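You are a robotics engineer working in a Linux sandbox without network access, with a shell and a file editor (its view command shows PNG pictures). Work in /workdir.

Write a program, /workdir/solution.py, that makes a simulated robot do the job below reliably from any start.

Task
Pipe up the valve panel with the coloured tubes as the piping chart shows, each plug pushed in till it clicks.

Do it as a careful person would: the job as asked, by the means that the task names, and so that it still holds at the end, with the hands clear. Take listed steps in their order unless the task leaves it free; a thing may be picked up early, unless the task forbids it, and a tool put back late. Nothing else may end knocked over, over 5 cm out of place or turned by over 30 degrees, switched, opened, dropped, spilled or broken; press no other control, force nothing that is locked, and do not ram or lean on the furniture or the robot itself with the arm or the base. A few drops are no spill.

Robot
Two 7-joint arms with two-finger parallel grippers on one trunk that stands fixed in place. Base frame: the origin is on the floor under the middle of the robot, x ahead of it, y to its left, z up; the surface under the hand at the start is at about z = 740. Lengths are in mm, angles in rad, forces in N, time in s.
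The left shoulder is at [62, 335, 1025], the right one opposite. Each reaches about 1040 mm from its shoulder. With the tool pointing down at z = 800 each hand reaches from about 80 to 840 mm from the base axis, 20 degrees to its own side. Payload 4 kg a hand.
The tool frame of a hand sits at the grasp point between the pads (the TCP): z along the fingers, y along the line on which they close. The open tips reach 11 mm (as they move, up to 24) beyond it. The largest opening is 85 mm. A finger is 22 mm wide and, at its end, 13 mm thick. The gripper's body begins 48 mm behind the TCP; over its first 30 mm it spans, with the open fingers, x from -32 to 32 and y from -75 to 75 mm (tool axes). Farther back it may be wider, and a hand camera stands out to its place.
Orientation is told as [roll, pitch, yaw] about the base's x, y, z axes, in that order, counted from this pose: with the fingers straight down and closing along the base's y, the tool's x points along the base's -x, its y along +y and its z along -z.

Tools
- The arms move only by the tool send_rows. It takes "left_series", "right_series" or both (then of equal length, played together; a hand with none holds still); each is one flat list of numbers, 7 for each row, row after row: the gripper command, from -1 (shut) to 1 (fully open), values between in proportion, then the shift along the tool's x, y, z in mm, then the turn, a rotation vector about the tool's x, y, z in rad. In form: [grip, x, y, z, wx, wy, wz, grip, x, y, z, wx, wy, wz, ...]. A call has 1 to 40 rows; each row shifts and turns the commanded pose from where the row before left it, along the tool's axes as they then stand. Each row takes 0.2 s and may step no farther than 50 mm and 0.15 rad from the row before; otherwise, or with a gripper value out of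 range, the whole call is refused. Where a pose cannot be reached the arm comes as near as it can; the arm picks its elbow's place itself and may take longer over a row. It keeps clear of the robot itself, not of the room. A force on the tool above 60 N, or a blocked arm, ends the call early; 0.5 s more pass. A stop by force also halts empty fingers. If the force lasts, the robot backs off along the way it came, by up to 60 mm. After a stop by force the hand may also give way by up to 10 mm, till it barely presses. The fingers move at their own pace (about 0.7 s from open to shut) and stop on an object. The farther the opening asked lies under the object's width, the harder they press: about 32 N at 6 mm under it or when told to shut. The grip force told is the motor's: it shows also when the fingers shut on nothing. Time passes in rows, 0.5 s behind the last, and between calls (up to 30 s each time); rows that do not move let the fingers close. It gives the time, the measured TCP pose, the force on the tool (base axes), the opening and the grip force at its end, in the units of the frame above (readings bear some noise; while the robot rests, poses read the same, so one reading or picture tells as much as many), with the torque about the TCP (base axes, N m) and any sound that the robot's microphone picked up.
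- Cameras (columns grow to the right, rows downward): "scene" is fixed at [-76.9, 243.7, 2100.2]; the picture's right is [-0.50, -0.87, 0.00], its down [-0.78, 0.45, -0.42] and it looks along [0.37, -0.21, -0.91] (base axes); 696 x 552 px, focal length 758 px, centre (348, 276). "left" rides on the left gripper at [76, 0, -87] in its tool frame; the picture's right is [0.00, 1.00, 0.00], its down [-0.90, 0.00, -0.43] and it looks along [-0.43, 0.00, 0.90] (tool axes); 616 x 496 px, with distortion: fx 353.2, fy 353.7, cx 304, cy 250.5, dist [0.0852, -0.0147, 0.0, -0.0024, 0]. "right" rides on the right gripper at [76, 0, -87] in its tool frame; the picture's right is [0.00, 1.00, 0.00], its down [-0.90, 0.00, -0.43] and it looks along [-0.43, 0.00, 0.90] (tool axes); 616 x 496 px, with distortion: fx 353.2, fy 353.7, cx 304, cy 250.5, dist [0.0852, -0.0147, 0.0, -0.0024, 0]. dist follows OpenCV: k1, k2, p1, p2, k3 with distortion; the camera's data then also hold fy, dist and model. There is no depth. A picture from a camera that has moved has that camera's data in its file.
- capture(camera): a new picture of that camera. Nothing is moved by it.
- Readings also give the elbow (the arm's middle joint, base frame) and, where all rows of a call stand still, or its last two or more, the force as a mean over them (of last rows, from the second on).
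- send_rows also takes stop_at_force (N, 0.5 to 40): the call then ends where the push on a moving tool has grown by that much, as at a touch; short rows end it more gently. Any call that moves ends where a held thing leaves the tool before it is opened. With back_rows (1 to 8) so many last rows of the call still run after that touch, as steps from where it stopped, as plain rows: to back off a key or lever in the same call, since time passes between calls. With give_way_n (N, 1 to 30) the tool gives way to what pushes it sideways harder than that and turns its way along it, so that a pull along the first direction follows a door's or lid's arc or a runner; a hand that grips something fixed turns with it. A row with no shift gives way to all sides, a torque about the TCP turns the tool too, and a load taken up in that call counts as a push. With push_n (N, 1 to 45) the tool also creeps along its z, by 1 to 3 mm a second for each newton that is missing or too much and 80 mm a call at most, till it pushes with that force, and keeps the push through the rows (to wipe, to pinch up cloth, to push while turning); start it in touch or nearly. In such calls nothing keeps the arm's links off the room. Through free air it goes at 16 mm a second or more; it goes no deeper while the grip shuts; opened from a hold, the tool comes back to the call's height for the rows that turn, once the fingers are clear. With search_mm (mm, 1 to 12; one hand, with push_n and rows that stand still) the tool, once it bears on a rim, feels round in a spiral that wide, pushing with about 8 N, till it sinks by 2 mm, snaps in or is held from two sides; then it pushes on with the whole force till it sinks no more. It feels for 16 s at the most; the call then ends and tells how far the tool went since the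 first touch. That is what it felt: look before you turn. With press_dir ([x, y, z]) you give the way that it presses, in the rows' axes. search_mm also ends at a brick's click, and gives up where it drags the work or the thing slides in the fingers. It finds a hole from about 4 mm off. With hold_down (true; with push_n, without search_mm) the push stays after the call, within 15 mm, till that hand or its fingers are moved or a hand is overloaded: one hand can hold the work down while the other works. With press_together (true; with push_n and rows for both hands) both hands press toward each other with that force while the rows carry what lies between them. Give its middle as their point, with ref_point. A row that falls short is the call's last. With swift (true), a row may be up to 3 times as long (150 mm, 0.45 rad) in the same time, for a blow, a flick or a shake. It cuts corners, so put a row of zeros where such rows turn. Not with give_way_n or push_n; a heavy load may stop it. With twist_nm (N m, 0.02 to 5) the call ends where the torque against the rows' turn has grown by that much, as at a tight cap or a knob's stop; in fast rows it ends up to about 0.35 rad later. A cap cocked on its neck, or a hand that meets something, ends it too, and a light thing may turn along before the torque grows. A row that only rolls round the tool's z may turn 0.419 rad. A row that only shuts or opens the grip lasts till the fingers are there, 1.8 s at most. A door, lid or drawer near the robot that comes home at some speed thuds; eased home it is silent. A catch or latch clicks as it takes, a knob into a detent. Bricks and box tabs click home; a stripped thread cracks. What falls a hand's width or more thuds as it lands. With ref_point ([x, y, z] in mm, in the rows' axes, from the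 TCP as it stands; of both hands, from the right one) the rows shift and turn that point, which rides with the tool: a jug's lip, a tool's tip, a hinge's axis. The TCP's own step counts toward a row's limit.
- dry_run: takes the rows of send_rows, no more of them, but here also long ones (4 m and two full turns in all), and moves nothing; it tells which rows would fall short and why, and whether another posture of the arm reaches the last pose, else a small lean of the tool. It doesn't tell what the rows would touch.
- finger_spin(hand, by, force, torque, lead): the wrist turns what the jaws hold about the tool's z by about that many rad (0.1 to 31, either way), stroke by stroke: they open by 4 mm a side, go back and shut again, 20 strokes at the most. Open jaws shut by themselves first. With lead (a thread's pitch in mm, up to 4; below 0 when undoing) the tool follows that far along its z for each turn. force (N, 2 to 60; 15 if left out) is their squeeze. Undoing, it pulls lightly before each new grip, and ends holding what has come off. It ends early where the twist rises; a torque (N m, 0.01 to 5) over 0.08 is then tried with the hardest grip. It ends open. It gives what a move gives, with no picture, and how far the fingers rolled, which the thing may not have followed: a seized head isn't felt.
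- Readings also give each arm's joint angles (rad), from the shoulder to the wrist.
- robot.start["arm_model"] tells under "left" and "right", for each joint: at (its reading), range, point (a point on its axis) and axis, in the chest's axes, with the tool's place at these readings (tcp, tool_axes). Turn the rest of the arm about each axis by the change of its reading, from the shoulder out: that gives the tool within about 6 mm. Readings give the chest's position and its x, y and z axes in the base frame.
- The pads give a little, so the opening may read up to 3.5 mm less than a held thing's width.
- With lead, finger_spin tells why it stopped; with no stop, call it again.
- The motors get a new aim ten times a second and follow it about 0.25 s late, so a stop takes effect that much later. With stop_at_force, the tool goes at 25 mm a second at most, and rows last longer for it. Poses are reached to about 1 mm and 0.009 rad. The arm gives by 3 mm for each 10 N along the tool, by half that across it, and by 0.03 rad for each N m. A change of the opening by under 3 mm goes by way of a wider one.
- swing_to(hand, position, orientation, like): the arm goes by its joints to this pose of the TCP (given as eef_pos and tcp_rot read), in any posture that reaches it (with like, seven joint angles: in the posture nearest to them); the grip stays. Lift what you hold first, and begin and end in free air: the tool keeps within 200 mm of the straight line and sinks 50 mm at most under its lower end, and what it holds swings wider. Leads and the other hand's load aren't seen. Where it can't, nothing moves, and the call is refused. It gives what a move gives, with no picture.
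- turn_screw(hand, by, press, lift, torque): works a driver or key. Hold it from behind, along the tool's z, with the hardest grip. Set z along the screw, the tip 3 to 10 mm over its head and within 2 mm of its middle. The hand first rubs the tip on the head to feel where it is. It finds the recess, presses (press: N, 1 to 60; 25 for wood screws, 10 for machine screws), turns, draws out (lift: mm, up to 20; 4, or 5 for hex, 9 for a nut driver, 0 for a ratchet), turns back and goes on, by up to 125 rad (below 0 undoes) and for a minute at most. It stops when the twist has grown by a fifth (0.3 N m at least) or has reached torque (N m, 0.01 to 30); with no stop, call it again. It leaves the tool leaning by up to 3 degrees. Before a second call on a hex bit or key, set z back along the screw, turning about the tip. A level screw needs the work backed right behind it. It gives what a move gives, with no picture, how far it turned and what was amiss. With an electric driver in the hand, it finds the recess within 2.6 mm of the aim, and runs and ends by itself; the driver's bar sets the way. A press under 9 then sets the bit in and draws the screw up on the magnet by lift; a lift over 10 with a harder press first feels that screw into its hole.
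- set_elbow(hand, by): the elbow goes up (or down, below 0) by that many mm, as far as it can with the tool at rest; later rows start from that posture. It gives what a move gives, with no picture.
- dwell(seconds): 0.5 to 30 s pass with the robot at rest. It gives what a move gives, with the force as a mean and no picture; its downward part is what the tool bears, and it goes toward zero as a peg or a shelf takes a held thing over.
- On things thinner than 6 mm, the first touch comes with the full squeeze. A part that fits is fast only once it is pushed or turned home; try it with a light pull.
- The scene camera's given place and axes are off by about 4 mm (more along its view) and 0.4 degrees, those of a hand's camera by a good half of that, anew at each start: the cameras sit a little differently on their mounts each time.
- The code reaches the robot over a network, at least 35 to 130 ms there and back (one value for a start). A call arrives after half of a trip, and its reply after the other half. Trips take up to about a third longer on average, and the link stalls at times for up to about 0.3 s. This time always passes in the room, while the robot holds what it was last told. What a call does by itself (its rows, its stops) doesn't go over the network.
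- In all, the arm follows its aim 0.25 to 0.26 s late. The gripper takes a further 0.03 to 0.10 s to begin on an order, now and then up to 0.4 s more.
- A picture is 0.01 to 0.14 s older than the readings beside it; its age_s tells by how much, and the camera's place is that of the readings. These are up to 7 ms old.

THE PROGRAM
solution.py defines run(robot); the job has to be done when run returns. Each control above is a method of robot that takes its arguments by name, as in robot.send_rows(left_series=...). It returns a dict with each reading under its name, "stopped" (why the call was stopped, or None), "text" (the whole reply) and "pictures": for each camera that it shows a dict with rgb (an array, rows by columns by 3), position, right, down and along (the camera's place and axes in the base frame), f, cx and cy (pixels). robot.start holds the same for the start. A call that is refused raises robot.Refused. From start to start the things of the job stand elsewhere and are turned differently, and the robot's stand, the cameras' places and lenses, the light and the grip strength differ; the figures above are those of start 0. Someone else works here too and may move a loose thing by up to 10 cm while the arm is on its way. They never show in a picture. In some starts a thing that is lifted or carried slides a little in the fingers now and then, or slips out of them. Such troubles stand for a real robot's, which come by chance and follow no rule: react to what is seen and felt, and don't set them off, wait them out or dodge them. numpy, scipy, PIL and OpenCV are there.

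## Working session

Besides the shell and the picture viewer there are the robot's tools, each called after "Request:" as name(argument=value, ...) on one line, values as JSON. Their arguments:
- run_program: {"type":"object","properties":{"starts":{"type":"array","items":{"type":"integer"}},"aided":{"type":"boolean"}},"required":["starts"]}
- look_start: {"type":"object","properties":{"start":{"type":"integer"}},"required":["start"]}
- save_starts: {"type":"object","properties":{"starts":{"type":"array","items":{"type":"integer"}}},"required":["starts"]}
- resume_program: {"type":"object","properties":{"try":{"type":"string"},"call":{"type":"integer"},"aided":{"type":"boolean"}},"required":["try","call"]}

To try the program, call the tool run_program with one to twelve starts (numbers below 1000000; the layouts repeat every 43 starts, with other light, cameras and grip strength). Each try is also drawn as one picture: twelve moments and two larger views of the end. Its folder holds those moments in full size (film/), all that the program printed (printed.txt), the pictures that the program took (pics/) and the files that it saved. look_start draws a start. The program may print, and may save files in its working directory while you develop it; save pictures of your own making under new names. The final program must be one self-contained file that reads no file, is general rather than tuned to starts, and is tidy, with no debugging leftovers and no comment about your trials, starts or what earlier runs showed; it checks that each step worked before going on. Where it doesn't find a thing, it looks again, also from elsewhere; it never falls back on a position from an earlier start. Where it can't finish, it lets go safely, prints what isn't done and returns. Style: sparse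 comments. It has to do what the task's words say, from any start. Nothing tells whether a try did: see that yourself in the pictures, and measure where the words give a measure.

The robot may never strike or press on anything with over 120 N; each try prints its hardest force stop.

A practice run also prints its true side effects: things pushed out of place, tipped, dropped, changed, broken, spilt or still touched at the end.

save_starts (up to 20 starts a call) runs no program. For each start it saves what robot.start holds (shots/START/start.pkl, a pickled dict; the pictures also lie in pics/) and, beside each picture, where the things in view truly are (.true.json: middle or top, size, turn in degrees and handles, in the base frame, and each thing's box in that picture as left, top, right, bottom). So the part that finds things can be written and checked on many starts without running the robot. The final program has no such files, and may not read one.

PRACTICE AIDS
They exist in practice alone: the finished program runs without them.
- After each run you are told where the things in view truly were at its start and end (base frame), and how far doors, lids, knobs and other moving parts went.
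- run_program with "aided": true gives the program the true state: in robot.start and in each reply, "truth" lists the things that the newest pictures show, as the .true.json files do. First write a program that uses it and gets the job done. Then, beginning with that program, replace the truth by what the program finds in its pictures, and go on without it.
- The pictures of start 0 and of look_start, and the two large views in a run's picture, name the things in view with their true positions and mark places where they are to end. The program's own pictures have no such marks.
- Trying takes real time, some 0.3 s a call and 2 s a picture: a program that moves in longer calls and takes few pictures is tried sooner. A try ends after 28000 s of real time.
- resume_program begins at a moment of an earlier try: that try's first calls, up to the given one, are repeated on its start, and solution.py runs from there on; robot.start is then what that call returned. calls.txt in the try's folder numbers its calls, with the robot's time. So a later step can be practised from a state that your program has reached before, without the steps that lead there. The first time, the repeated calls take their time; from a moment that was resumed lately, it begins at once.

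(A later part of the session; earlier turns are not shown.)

Request:
run_program(starts=[1,2,7,8,11,13], aided=true)

```text
start 1: the program ran to its end; ended at 240 s after 214 calls; force stops 0; side effects: tube red b is still touched; picture: runs/017_start1/film.png
truly, at the start (base frame, mm): yellow tube middle [305.0, -20.0, 743.0]; yellow plug middle [308.0, 123.0, 746.0], turned -109.0 degrees; yellow plug middle [301.0, -164.0, 746.0], turned -122.0 degrees; yellow tube middle [333.0, 72.0, 743.0]; yellow plug middle [323.0, 215.0, 746.0], turned -103.0 degrees; yellow plug middle [344.0, -71.0, 746.0], turned -116.0 degrees; blue tube middle [378.0, -64.0, 743.0]; blue plug middle [365.0, 79.0, 746.0], turned -124.0 degrees; blue plug middle [391.0, -207.0, 746.0], turned -62.0 degrees; blue tube middle [395.0, 55.0, 743.0]; blue plug middle [374.0, 197.0, 746.0], turned -121.0 degrees; blue plug middle [415.0, -87.0, 746.0], turned -59.0 degrees; red tube middle [461.0, -134.0, 743.0]; red plug middle [442.0, 9.0, 746.0], turned -147.0 degrees; red plug middle [473.0, -277.0, 746.0], turned -162.0 degrees; red tube middle [447.0, 49.0, 743.0]
truly, at the end (base frame, mm): yellow tube middle [305.0, -20.0, 743.0]; yellow plug middle [308.0, 123.0, 746.0], turned -109.0 degrees; yellow tube middle [333.0, 72.0, 743.0]; yellow plug middle [323.0, 215.0, 746.0], turned -103.0 degrees; yellow plug middle [344.0, -71.0, 746.0], turned -116.0 degrees; blue tube middle [378.0, -64.0, 743.0]; blue plug middle [365.0, 79.0, 746.0], turned -124.0 degrees; blue plug middle [391.0, -207.0, 746.0], turned -62.0 degrees; blue tube middle [395.0, 55.0, 743.0]; blue plug middle [374.0, 197.0, 746.0], turned -121.0 degrees; blue plug middle [415.0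, -87.0, 746.0], turned -59.0 degrees; red tube middle [486.0, 279.0, 1005.0]; red plug middle [487.0, 268.0, 865.0], turned 93.0 degrees; red plug middle [482.0, 312.0, 1064.0], turned 99.0 degrees; red tube middle [448.0, 49.0, 743.0]; red plug middle [416.0, 189.0, 746.0], turned 37.0 degrees
FAILED 6

start 2: the program ran to its end; ended at 816 s after 804 calls; force stops 0; side effects: tube blue b is still touched; picture: runs/017_start2/film.png
truly, at the start (base frame, mm): yellow tube middle [352.0, -108.0, 743.0]; yellow plug middle [355.0, 35.0, 746.0], turned -109.0 degrees; yellow plug middle [349.0, -251.0, 746.0], turned -122.0 degrees; yellow tube middle [397.0, 41.0, 743.0]; yellow plug middle [407.0, 185.0, 746.0], turned -52.0 degrees; yellow plug middle [389.0, -102.0, 746.0], turned -142.0 degrees; blue tube middle [473.0, -56.0, 746.0]; blue plug middle [406.0, 71.0, 747.0], turned 24.0 degrees; blue plug middle [532.0, -186.0, 746.0], turned -157.0 degrees; blue tube middle [449.0, 89.0, 744.0]; blue plug middle [448.0, 232.0, 746.0], turned -96.0 degrees; blue plug middle [449.0, -55.0, 747.0], turned -91.0 degrees; red tube middle [465.0, -35.0, 743.0]; red plug middle [480.0, 108.0, 746.0], turned -28.0 degrees; red plug middle [446.0, -177.0, 746.0], turned -129.0 degrees; red tube middle [551.0, 86.0, 743.0]
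truly, at the end (base frame, mm): yellow tube middle [352.0, -108.0, 743.0]; yellow plug middle [355.0, 35.0, 746.0], turned -109.0 degrees; yellow plug middle [349.0, -251.0, 746.0], turned -122.0 degrees; yellow tube middle [398.0, 41.0, 743.0]; yellow plug middle [407.0, 185.0, 746.0], turned 13.0 degrees; yellow plug middle [389.0, -102.0, 746.0], turned 170.0 degrees; blue tube middle [457.0, 287.0, 1005.0]; blue plug middle [458.0, 281.0, 873.0], turned -151.0 degrees; blue plug middle [482.0, 310.0, 1059.0], turned -20.0 degrees; blue tube middle [647.0, -49.0, 824.0]; blue plug middle [602.0, 13.0, 793.0], turned 77.0 degrees; blue plug middle [695.0, -43.0, 793.0], turned 100.0 degrees; red tube middle [656.0, -194.0, 831.0]; red plug middle [602.0, -155.0, 793.0], turned 70.0 degrees; red plug middle [695.0, -155.0, 793.0], turned 100.0 degrees; red tube middle [634.0, -129.0, 839.0]
FAILED 4

start 7: the program ran to its end; ended at 839 s after 840 calls; force stops 0; side effects: tube blue a is still touched; picture: runs/017_start7/film.png
truly, at the start (base frame, mm): yellow tube middle [300.0, 15.0, 743.0]; yellow plug middle [297.0, 158.0, 746.0], turned -107.0 degrees; yellow plug middle [303.0, -129.0, 746.0], turned -119.0 degrees; yellow tube middle [390.0, 195.0, 744.0]; yellow plug middle [426.0, 334.0, 746.0], turned -15.0 degrees; yellow plug middle [350.0, 57.0, 747.0], turned -108.0 degrees; blue tube middle [339.0, -4.0, 743.0]; blue plug middle [313.0, 136.0, 746.0], turned -157.0 degrees; blue plug middle [338.0, -147.0, 746.0], turned -6.0 degrees; blue tube middle [364.0, 77.0, 743.0]; blue plug middle [372.0, 220.0, 746.0], turned 170.0 degrees; blue plug middle [354.0, -67.0, 746.0], turned 55.0 degrees; red tube middle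 [440.0, -14.0, 743.0]; red plug middle [451.0, 129.0, 746.0], turned -106.0 degrees; red plug middle [428.0, -157.0, 746.0], turned -126.0 degrees; red tube middle [494.0, 136.0, 743.0]
truly, at the end (base frame, mm): yellow tube middle [298.0, 15.0, 743.0]; yellow plug middle [296.0, 158.0, 746.0], turned -105.0 degrees; yellow plug middle [303.0, -128.0, 746.0], turned -117.0 degrees; yellow tube middle [416.0, 206.0, 743.0]; yellow plug middle [421.0, 348.0, 746.0], turned 59.0 degrees; yellow plug middle [438.0, 65.0, 746.0], turned -164.0 degrees; blue tube middle [456.0, 291.0, 1002.0]; blue plug middle [483.0, 313.0, 1060.0], turned -170.0 degrees; blue plug middle [454.0, 286.0, 869.0], turned -81.0 degrees; blue tube middle [585.0, -21.0, 827.0]; blue plug middle [538.0, 41.0, 793.0], turned 82.0 degrees; blue plug middle [629.0, -16.0, 793.0], turned 127.0 degrees; red tube middle [589.0, -167.0, 833.0]; red plug middle [536.0, -127.0, 793.0], turned 69.0 degrees; red plug middle [628.0, -129.0, 793.0], turned 100.0 degrees; red tube middle [572.0, -47.0, 855.0]
FAILED 4

start 8: the program ran to its end; ended at 183 s after 204 calls; force stops 0; side effects: tube red b is still touched; picture: runs/017_start8/film.png
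truly, at the start (base frame, mm): yellow tube middle [256.0, -10.0, 743.0]; yellow plug middle [241.0, 132.0, 746.0], turned -94.0 degrees; yellow plug middle [271.0, -153.0, 746.0], turned -148.0 degrees; yellow tube middle [325.0, 158.0, 743.0]; yellow plug middle [358.0, 298.0, 746.0], turned -104.0 degrees; yellow plug middle [292.0, 19.0, 746.0], turned -150.0 degrees; blue tube middle [340.0, -7.0, 743.0]; blue plug middle [337.0, 136.0, 746.0], turned -57.0 degrees; blue plug middle [353.0, -149.0, 746.0], turned -83.0 degrees; blue tube middle [346.0, 57.0, 745.0]; blue plug middle [385.0, 194.0, 746.0], turned 34.0 degrees; blue plug middle [279.0, -68.0, 746.0], turned -149.0 degrees; red tube middle [398.0, -76.0, 743.0]; red plug middle [407.0, 68.0, 746.0], turned 44.0 degrees; red plug middle [392.0, -219.0, 746.0], turned 135.0 degrees; red tube middle [414.0, 80.0, 743.0]
truly, at the end (base frame, mm): yellow tube middle [256.0, -10.0, 743.0]; yellow plug middle [241.0, 132.0, 746.0], turned -94.0 degrees; yellow plug middle [271.0, -153.0, 746.0], turned -148.0 degrees; yellow tube middle [325.0, 158.0, 743.0]; yellow plug middle [358.0, 298.0, 746.0], turned -104.0 degrees; yellow plug middle [292.0, 19.0, 746.0], turned -150.0 degrees; blue tube middle [340.0, -7.0, 743.0]; blue plug middle [337.0, 136.0, 746.0], turned -57.0 degrees; blue plug middle [353.0, -149.0, 746.0], turned -83.0 degrees; blue tube middle [346.0, 57.0, 745.0]; blue plug middle [385.0, 194.0, 746.0], turned 34.0 degrees; blue plug middle [279.0, -68.0, 746.0], turned -149.0 degrees; red tube middle [488.0, 277.0, 1000.0]; red plug middle [490.0, 265.0, 860.0], turned 97.0 degrees; red plug middle [484.0, 311.0, 1059.0], turned 99.0 degrees; red tube middle [414.0, 80.0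, 743.0]
FAILED 6

start 11: the program ran to its end; ended at 442 s after 482 calls; force stops 0; side effects: tube red b is still touched; picture: runs/017_start11/film.png
truly, at the start (base frame, mm): yellow tube middle [368.0, -49.0, 743.0]; yellow plug middle [363.0, 94.0, 746.0], turned -106.0 degrees; yellow plug middle [372.0, -193.0, 746.0], turned -119.0 degrees; yellow tube middle [400.0, 118.0, 743.0]; yellow plug middle [408.0, 261.0, 746.0], turned -111.0 degrees; yellow plug middle [392.0, -25.0, 746.0], turned -124.0 degrees; blue tube middle [434.0, -40.0, 743.0]; blue plug middle [428.0, 103.0, 746.0], turned -127.0 degrees; blue plug middle [440.0, -184.0, 746.0], turned -65.0 degrees; blue tube middle [476.0, 141.0, 743.0]; blue plug middle [500.0, 283.0, 746.0], turned -139.0 degrees; blue plug middle [453.0, 0.0, 746.0], turned -77.0 degrees; red tube middle [574.0, -134.0, 743.0]; red plug middle [574.0, 9.0, 746.0], turned 66.0 degrees; red plug middle [581.0, -278.0, 746.0], turned 159.0 degrees; red tube middle [548.0, -15.0, 743.0]
truly, at the end (base frame, mm): yellow tube middle [368.0, -49.0, 743.0]; yellow plug middle [363.0, 94.0, 746.0], turned -106.0 degrees; yellow plug middle [372.0, -193.0, 746.0], turned -119.0 degrees; yellow tube middle [400.0, 118.0, 743.0]; yellow plug middle [408.0, 261.0, 746.0], turned -111.0 degrees; yellow plug middle [392.0, -25.0, 746.0], turned -124.0 degrees; blue tube middle [434.0, -40.0, 743.0]; blue plug middle [428.0, 103.0, 746.0], turned -127.0 degrees; blue plug middle [440.0, -184.0, 746.0], turned -65.0 degrees; blue tube middle [476.0, 141.0, 743.0]; blue plug middle [500.0, 283.0, 746.0], turned -140.0 degrees; blue plug middle [453.0, 0.0, 746.0], turned -75.0 degrees; red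 tube middle [574.0, -134.0, 743.0]; red plug middle [574.0, 9.0, 746.0], turned 66.0 degrees; red plug middle [581.0, -278.0, 746.0], turned 159.0 degrees; red tube middle [551.0, 42.0, 883.0]
FAILED 6

start 13: the program ran to its end; ended at 193 s after 204 calls; force stops 0; side effects: tube red a is still touched; picture: runs/017_start13/film.png
truly, at the start (base frame, mm): yellow tube middle [265.0, -96.0, 743.0]; yellow plug middle [268.0, 47.0, 746.0], turned -72.0 degrees; yellow plug middle [281.0, -239.0, 746.0], turned -163.0 degrees; yellow tube middle [270.0, -2.0, 743.0]; yellow plug middle [238.0, 138.0, 746.0], turned -86.0 degrees; yellow plug middle [310.0, -140.0, 746.0], turned -169.0 degrees; blue tube middle [315.0, -141.0, 743.0]; blue plug middle [309.0, 3.0, 746.0], turned 121.0 degrees; blue plug middle [321.0, -284.0, 746.0], turned 33.0 degrees; blue tube middle [354.0, 28.0, 743.0]; blue plug middle [345.0, 171.0, 746.0], turned 170.0 degrees; blue plug middle [363.0, -116.0, 746.0], turned 13.0 degrees; red tube middle [371.0, -121.0, 743.0]; red plug middle [372.0, 23.0, 746.0], turned 65.0 degrees; red plug middle [368.0, -264.0, 746.0], turned 118.0 degrees; red tube middle [407.0, -3.0, 743.0]
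truly, at the end (base frame, mm): yellow tube middle [265.0, -96.0, 743.0]; yellow plug middle [268.0, 47.0, 746.0], turned -72.0 degrees; yellow plug middle [281.0, -239.0, 746.0], turned -163.0 degrees; yellow tube middle [270.0, -2.0, 743.0]; yellow plug middle [238.0, 138.0, 746.0], turned -86.0 degrees; yellow plug middle [310.0, -140.0, 746.0], turned -169.0 degrees; blue tube middle [315.0, -141.0, 743.0]; blue plug middle [309.0, 3.0, 746.0], turned 121.0 degrees; blue plug middle [321.0, -284.0, 746.0], turned 33.0 degrees; blue tube middle [354.0, 28.0, 743.0]; blue plug middle [345.0, 171.0, 746.0], turned 170.0 degrees; blue plug middle [363.0, -116.0, 746.0], turned 13.0 degrees; red tube middle [371.0, -121.0, 743.0]; red plug middle [372.0, 23.0, 746.0], turned 65.0 degrees; red plug middle [368.0, -264.0, 746.0], turned 118.0 degrees; red tube middle [486.0, 279.0, 1001.0]
FAILED 6
```

```bash
cd /workdir && ls && ls runs | tail -20 && cat lg.sh && sh lg.sh 017_start1 | head -80
```

```text
__pycache__
build.sh
cam.py
dev
kin.py
lf.sh
lg.sh
lib0.py
mont.py
pics
prof.py
runs
shots
show.py
solution.py
start0
t1.py
t2.py
t3.py
t4.py
t5.py
v
012_start5
012_start6
012_start7
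012_start8
012_start9
013_start0
014_start11
014_start13
014_start2
014_start4
014_start6
014_start8
015_start0
016_start0
017_start1
017_start11
017_start13
017_start2
017_start7
017_start8
# lg.sh run [awk-from] [awk-to]: events only
grep -v '^pic' /workdir/runs/$1/log.txt | grep -v '^  t[0-9]' | grep -v '^   tip' | cut -c1-${2:-200}
panel [595.34, -40.07, 0.05] [1.14, 0.25, -1.22, -0.08, 0.09, 0.23] [0.27, 0.59, 0.46, 0.11, 0.05, -0.08] [5, 4]
=== TUBE 6 red t74
plugs [0.0, 470.77, -277.01, 276.0] [0.0, 414.56, 191.87, 104.0] [0.11, 440.8, 10.92, 100.0] [inf, 474.02, -90.97, 280.0] pinch
close [472.47, -278.43, 746.5] -85.28 [0.9, 0.81] cost 0.03 TRUE [0.5, 1.4, -0.5] tilt 90
touch 0.09
SETBACK t111 a move did not get there [15.6, 43.9]
SETBACK t124 a move did not get there [14.9, 43.9]
SETBACK t136 a move did not get there [14.9, 43.9]
SETBACK t148 a move did not get there [14.9, 43.9]
SETBACK t161 a move did not get there [14.9, 43.9]
SETBACK t174 a move did not get there [14.9, 43.9]
SETBACK t186 a move did not get there [14.9, 43.9]
SETBACK t199 a move did not get there [14.9, 43.9]
SETBACK t211 a move did not get there [14.9, 43.9]
SETBACK t225 a move did not get there [14.9, 43.9]
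```

```bash
cd /workdir && cat dev/core.py dev/dbg.py dev/view.py
```

```text
import numpy as np
import cv2
from scipy import ndimage, optimize
from scipy.spatial.transform import Rotation

UP = np.array([0.0, 0.0, 1.0])
DOWNWARD = np.diag([-1.0, 1.0, -1.0])
SLANT = np.radians(45)
MID_YAW = {'left': np.radians(-205), 'right': np.radians(-120)}
OTHER = {'left': 'right', 'right': 'left'}


def unit(v):
    return np.asarray(v, float) / np.linalg.norm(v)


def wrap(angle):
    return (angle + np.pi) % (2 * np.pi) - np.pi


def rotation(vector):
    return Rotation.from_rotvec(vector).as_matrix()


def rotvec(matrix):
    return Rotation.from_matrix(matrix).as_rotvec()


def heading(angle):
    return np.array([np.cos(angle), np.sin(angle), 0.0])


def leaning(yaw, tilt):
    """Tool axes; with tilt > 0 the fingers point toward yaw and the camera is underneath."""
    return rotation(UP * yaw) @ rotation([0, -tilt, 0]) @ DOWNWARD


def lean_of(axes, hand):
    """Yaw and tilt of tool axes, the yaw counted within the span that the hand's wrist can turn through."""
    yaw = np.arctan2(-axes[0, 1], axes[1, 1])
    return MID_YAW[hand] + wrap(yaw - MID_YAW[hand]), np.arctan2(axes[:, 2] @ heading(yaw), -axes[2, 2])


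def sweep(hand, poses):
    """Key poses that lead from the first pose through the others, turning the way the wrist allows."""
    keys = []
    for (p0, axes0), (p1, axes1) in zip(poses, poses[1:]):
        a, b = np.array(lean_of(axes0, hand)), np.array(lean_of(axes1, hand))
        n = int(np.ceil(max(1, abs(b - a).max() / 0.5)))
        keys += [(p0 + (p1 - p0) * i / n, leaning(*(a + (b - a) * i / n))) for i in range(1, n)] + [(p1, axes1)]
    return keys


def aligned(axes, pin, direction):
    """The tool axes turned as little as possible so that pin (tool frame) points along direction."""
    now = axes @ pin
    hinge = np.cross(now, direction)
    return rotation(hinge / max(np.linalg.norm(hinge), 1e-9) * np.arccos(np.clip(now @ direction, -1, 1))) @ axes


class Arms:
    def __init__(self, robot):
        self.robot = robot
        self.state = robot.start
        self.gap = {hand: self.opening(hand) for hand in OTHER}
        self.sounds = []

    def call(self, tool, **arguments):
        self.state = getattr(self.robot, tool)(**arguments)
        self.sounds += [line for line in self.state['text'].splitlines() if line.startswith('heard')]
        return self.state

    def pose(self, hand):
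        turn = Rotation.from_euler('xyz', self.state[hand + '_tcp_rot']).as_matrix()
        return np.array(self.state[hand + '_eef_pos']), turn @ DOWNWARD

    def opening(self, hand):
        return self.state[hand + '_opening']

    def force(self, hand):
        return np.array(self.state.get(hand + '_mean force', self.state[hand + '_wrist_force']))

    def row(self, hand, shift=(0, 0, 0), turn=(0, 0, 0)):
        return [float(v) for v in (min(1, self.gap[hand] / 42.5 - 1), *shift, *turn)]

    def plan(self, paths, step, turn):
        """Rows that lead one hand or both through their poses in step, easing in and out."""
        legs = {}
        for hand, poses in paths.items():
            keys = [self.pose(hand)] + sweep(hand, [self.pose(hand)] + list(poses))
            cost = [max(np.linalg.norm(b[0] - a[0]) / step, np.linalg.norm(rotvec(a[1].T @ b[1])) / turn, 1e-3)
                    for a, b in zip(keys, keys[1:])]
            legs[hand] = keys, np.r_[0, np.cumsum(cost)]
        longest = max(marks[-1] for _, marks in legs.values())
        n = int(np.ceil(longest)) + (4 if longest > 1 else 0)
        pace = np.minimum(1, np.minimum(np.arange(n) + 0.5, n - 0.5 - np.arange(n)) / 4)
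        series = {}
        for hand, (keys, marks) in legs.items():
            here, series[hand + '_series'] = keys[0], []
            for at in np.cumsum(pace) / pace.sum() * marks[-1]:
                i = min(np.searchsorted(marks, at), len(keys) - 1)
                f = (at - marks[i - 1]) / (marks[i] - marks[i - 1])
                (p0, a0), (p1, a1) = keys[i - 1], keys[i]
                p, axes = p0 + (p1 - p0) * f, a0 @ rotation(rotvec(a0.T @ a1) * f)
                series[hand + '_series'] += self.row(hand, here[1].T @ (p - here[0]), rotvec(here[1].T @ axes))
                here = p, axes
        return series

    def can_reach(self, **paths):
        try:
            self.dry = self.robot.dry_run(**self.plan(paths, 90, 0.35))['text']  #D
            return 'every row is in reach' in self.dry  #D
            return 'every row is in reach' in self.robot.dry_run(**self.plan(paths, 90, 0.35))['text']
        except self.robot.Refused as refusal:
            self.dry = str(refusal)  #D
            return False

    def move(self, step=36.0, **paths):
        """Move if the whole way is in reach; tell whether the hands have arrived."""
        if not self.can_reach(**paths):
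            return False
        series = self.plan(paths, step, min(0.125, step / 220))
        for i in range(0, max(map(len, series.values())), 280):
            if self.call('send_rows', **{name: rows[i:i + 280] for name, rows in series.items()})['stopped']:
                return False
        return all(self.is_at(hand, *poses[-1]) for hand, poses in paths.items())

    def is_at(self, hand, p, axes):
        here = self.pose(hand)
        return np.linalg.norm(here[0] - p) < 10 and np.linalg.norm(rotvec(here[1].T @ axes)) < 0.06

    def nudge(self, hand, shift, rows=1, rest=0, **options):
        step = self.pose(hand)[1].T @ np.asarray(shift, float) / rows
        return self.call('send_rows', **{hand + '_series': self.row(hand, step) * rows + self.row(hand) * rest}, **options)

    def set_gap(self, hand, gap):
        self.gap[hand] = gap
        self.call('send_rows', **{hand + '_series': self.row(hand)})

    def rest(self, seconds=0.5):
        self.call('dwell', seconds=seconds)

    def swing(self, hand, p, axes, like):
        angles = Rotation.from_matrix(axes @ DOWNWARD).as_euler('xyz')
        try:
            self.call('swing_to', hand=hand, position=p.tolist(), orientation=angles.tolist(), like=like)
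        except self.robot.Refused:
            return False
        return self.is_at(hand, p, axes)


import pickle
LOG = open('log.txt', 'w')
def log(*a):
    print(*[np.round(x, 2).tolist() if isinstance(x, (np.ndarray, float)) else x for x in a], file=LOG, flush=True)
_call = Arms.call
def _logged(self, tool, **k):
    r = _call(self, tool, **k)
    self.ncall = getattr(self, 'ncall', 0) + 1
    hands = [h for h in ('left', 'right') if h + '_series' in k or k.get('hand') == h] or ['left', 'right']
    extra = [l for l in r['text'].splitlines() if not l.startswith(('left', 'right', 'chest', 'clock'))]
    if r['stopped'] and 'as much as was asked' not in r['stopped']: log('STOP t%.0f' % r['clock'], r['stopped'][:160])
    if 'heard' in r['text'] and 'snap' not in r['text']: log('SOUND t%.0f' % r['clock'], *[l for l in extra if 'heard' in l])
    if tool == 'dwell': hands = hands[:1]
    for h in hands:
        log('  t%.1f' % r['clock'], h[0], r[h + '_eef_pos'], np.degrees(lean_of(self.pose(h)[1], h)).round().astype(int).tolist(),
            'F', r.get(h + '_mean force', r[h + '_wrist_force']), 'o', r[h + '_opening'], 'q', np.round(r[h + '_joint angles'], 1).tolist(), 'ez', round(r[h + '_elbow'][2]), *extra)
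    return r
Arms.call = _logged
_reach = Arms.can_reach
def _lreach(self, **paths):
    ok = _reach(self, **paths)
    if not ok: log('NOREACH', *[x for h, p in paths.items() for x in (h, p[-1][0].round(), np.degrees(lean_of(p[-1][1], h)).round())], self.dry[:150])
    return ok
Arms.can_reach = _lreach
NPIC = [0]
def cap(A, c, tag='', **extra):
    r = A.robot.capture(camera=c); NPIC[0] += 1
    name = f'c{NPIC[0]:03d}_{c}_{tag}'
    pickle.dump(dict(r, state={k: v for k, v in A.state.items() if k not in ('pictures', 'truth')}, **extra), open(name + '.pkl', 'wb'))
    log('pic', name); A.truth = r.get('truth', [])
    return r
def truly(A, p):
    T = [t for t in A.truth if 'plug' in t['name']]
    if not T: return ''
    t = min(T, key=lambda t: np.linalg.norm(t['centre'] - p))
    return 'TRUE %s tilt %s' % (np.round(t['centre'] - p, 1).tolist(), t.get('tilt'))


FINGER_ROW = 275


class View:
    """One hand-camera picture; mount is the camera's correction, a shift and a turn in its own axes."""

    def __init__(self, picture, mount=np.zeros(6), white=np.ones(3)):
        self.rgb = (picture['rgb'] / white).astype(np.float32)
        u, _, v = np.linalg.svd(np.column_stack([picture['right'], picture['down'], picture['along']]))
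        self.given = np.array(picture['position'], float), u @ v
        self.focal = np.array([picture['f'], picture.get('fy', picture['f'])])
        self.centre = np.array([picture['cx'], picture['cy']], float)
        self.lens = np.array(picture.get('dist', np.zeros(5)), float)
        self.remount(mount)

    def remount(self, mount):
        self.eye = self.given[0] + self.given[1] @ mount[:3]
        self.axes = self.given[1] @ rotation(mount[3:])

    def project(self, points):
        c = (points - self.eye) @ self.axes
        depth = np.maximum(c[..., 2], 1e-3)
        x, y = np.clip(c[..., 0] / depth, -1.5, 1.5), np.clip(c[..., 1] / depth, -1.5, 1.5)
        k1, k2, p1, p2, k3 = self.lens
        r = x * x + y * y
        g = 1 + r * (k1 + r * (k2 + r * k3))
        bent = np.stack([x * g + 2 * p1 * x * y + p2 * (r + 2 * x * x), y * g + p1 * (r + 2 * y * y) + 2 * p2 * x * y], -1)
        return bent * self.focal + self.centre

    def sample(self, image, points, outside=0.0):
        """The image's values where the points project."""
        pixels = self.project(points)
        return ndimage.map_coordinates(image, [pixels[..., 1], pixels[..., 0]], order=1, cval=outside)

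    def rays(self, pixels):
        x = cv2.undistortPoints(((pixels - self.centre) / self.focal).reshape(-1, 1, 2), np.eye(3), self.lens)[:, 0]
        d = np.c_[x, np.ones(len(x))] @ self.axes.T
        return d / np.linalg.norm(d, axis=1)[:, None]

    def likeness(self, colour):
        """Per pixel, from 0 to 1, how well it matches a tube colour or the pins' brass."""
        r, g, b = np.moveaxis(self.rgb, 2, 0)
        value, low, high = {
            'red': lambda: ((r - np.maximum(g, b)) / (r + 20), 0.22, 0.42),
            'blue': lambda: (np.minimum(b - r, 2.5 * (b - g)) / (b + 20), 0.33, 0.48),
            'yellow': lambda: (np.minimum(g - b, 2 * (r - b)) / (r + 20), 0.2, 0.42),
            'brass': lambda: (np.minimum(r - b, 1.6 * (g - b)) / (r + 20), 0.16, 0.34),
        }[colour]()
        return np.clip((value - low) / (high - low), 0, 1)

    def blueness(self):
        r, g, b = np.moveaxis(self.rgb, 2, 0)
        return (b - r) / (r + g + b + 60)


def plane(x0, x1, y0, y1, z, step=1.0):
    x, y = np.meshgrid(np.arange(x0, x1, step), np.arange(y0, y1, step), indexing='ij')
    return np.stack([x, y, np.full_like(x, z)], -1)
```

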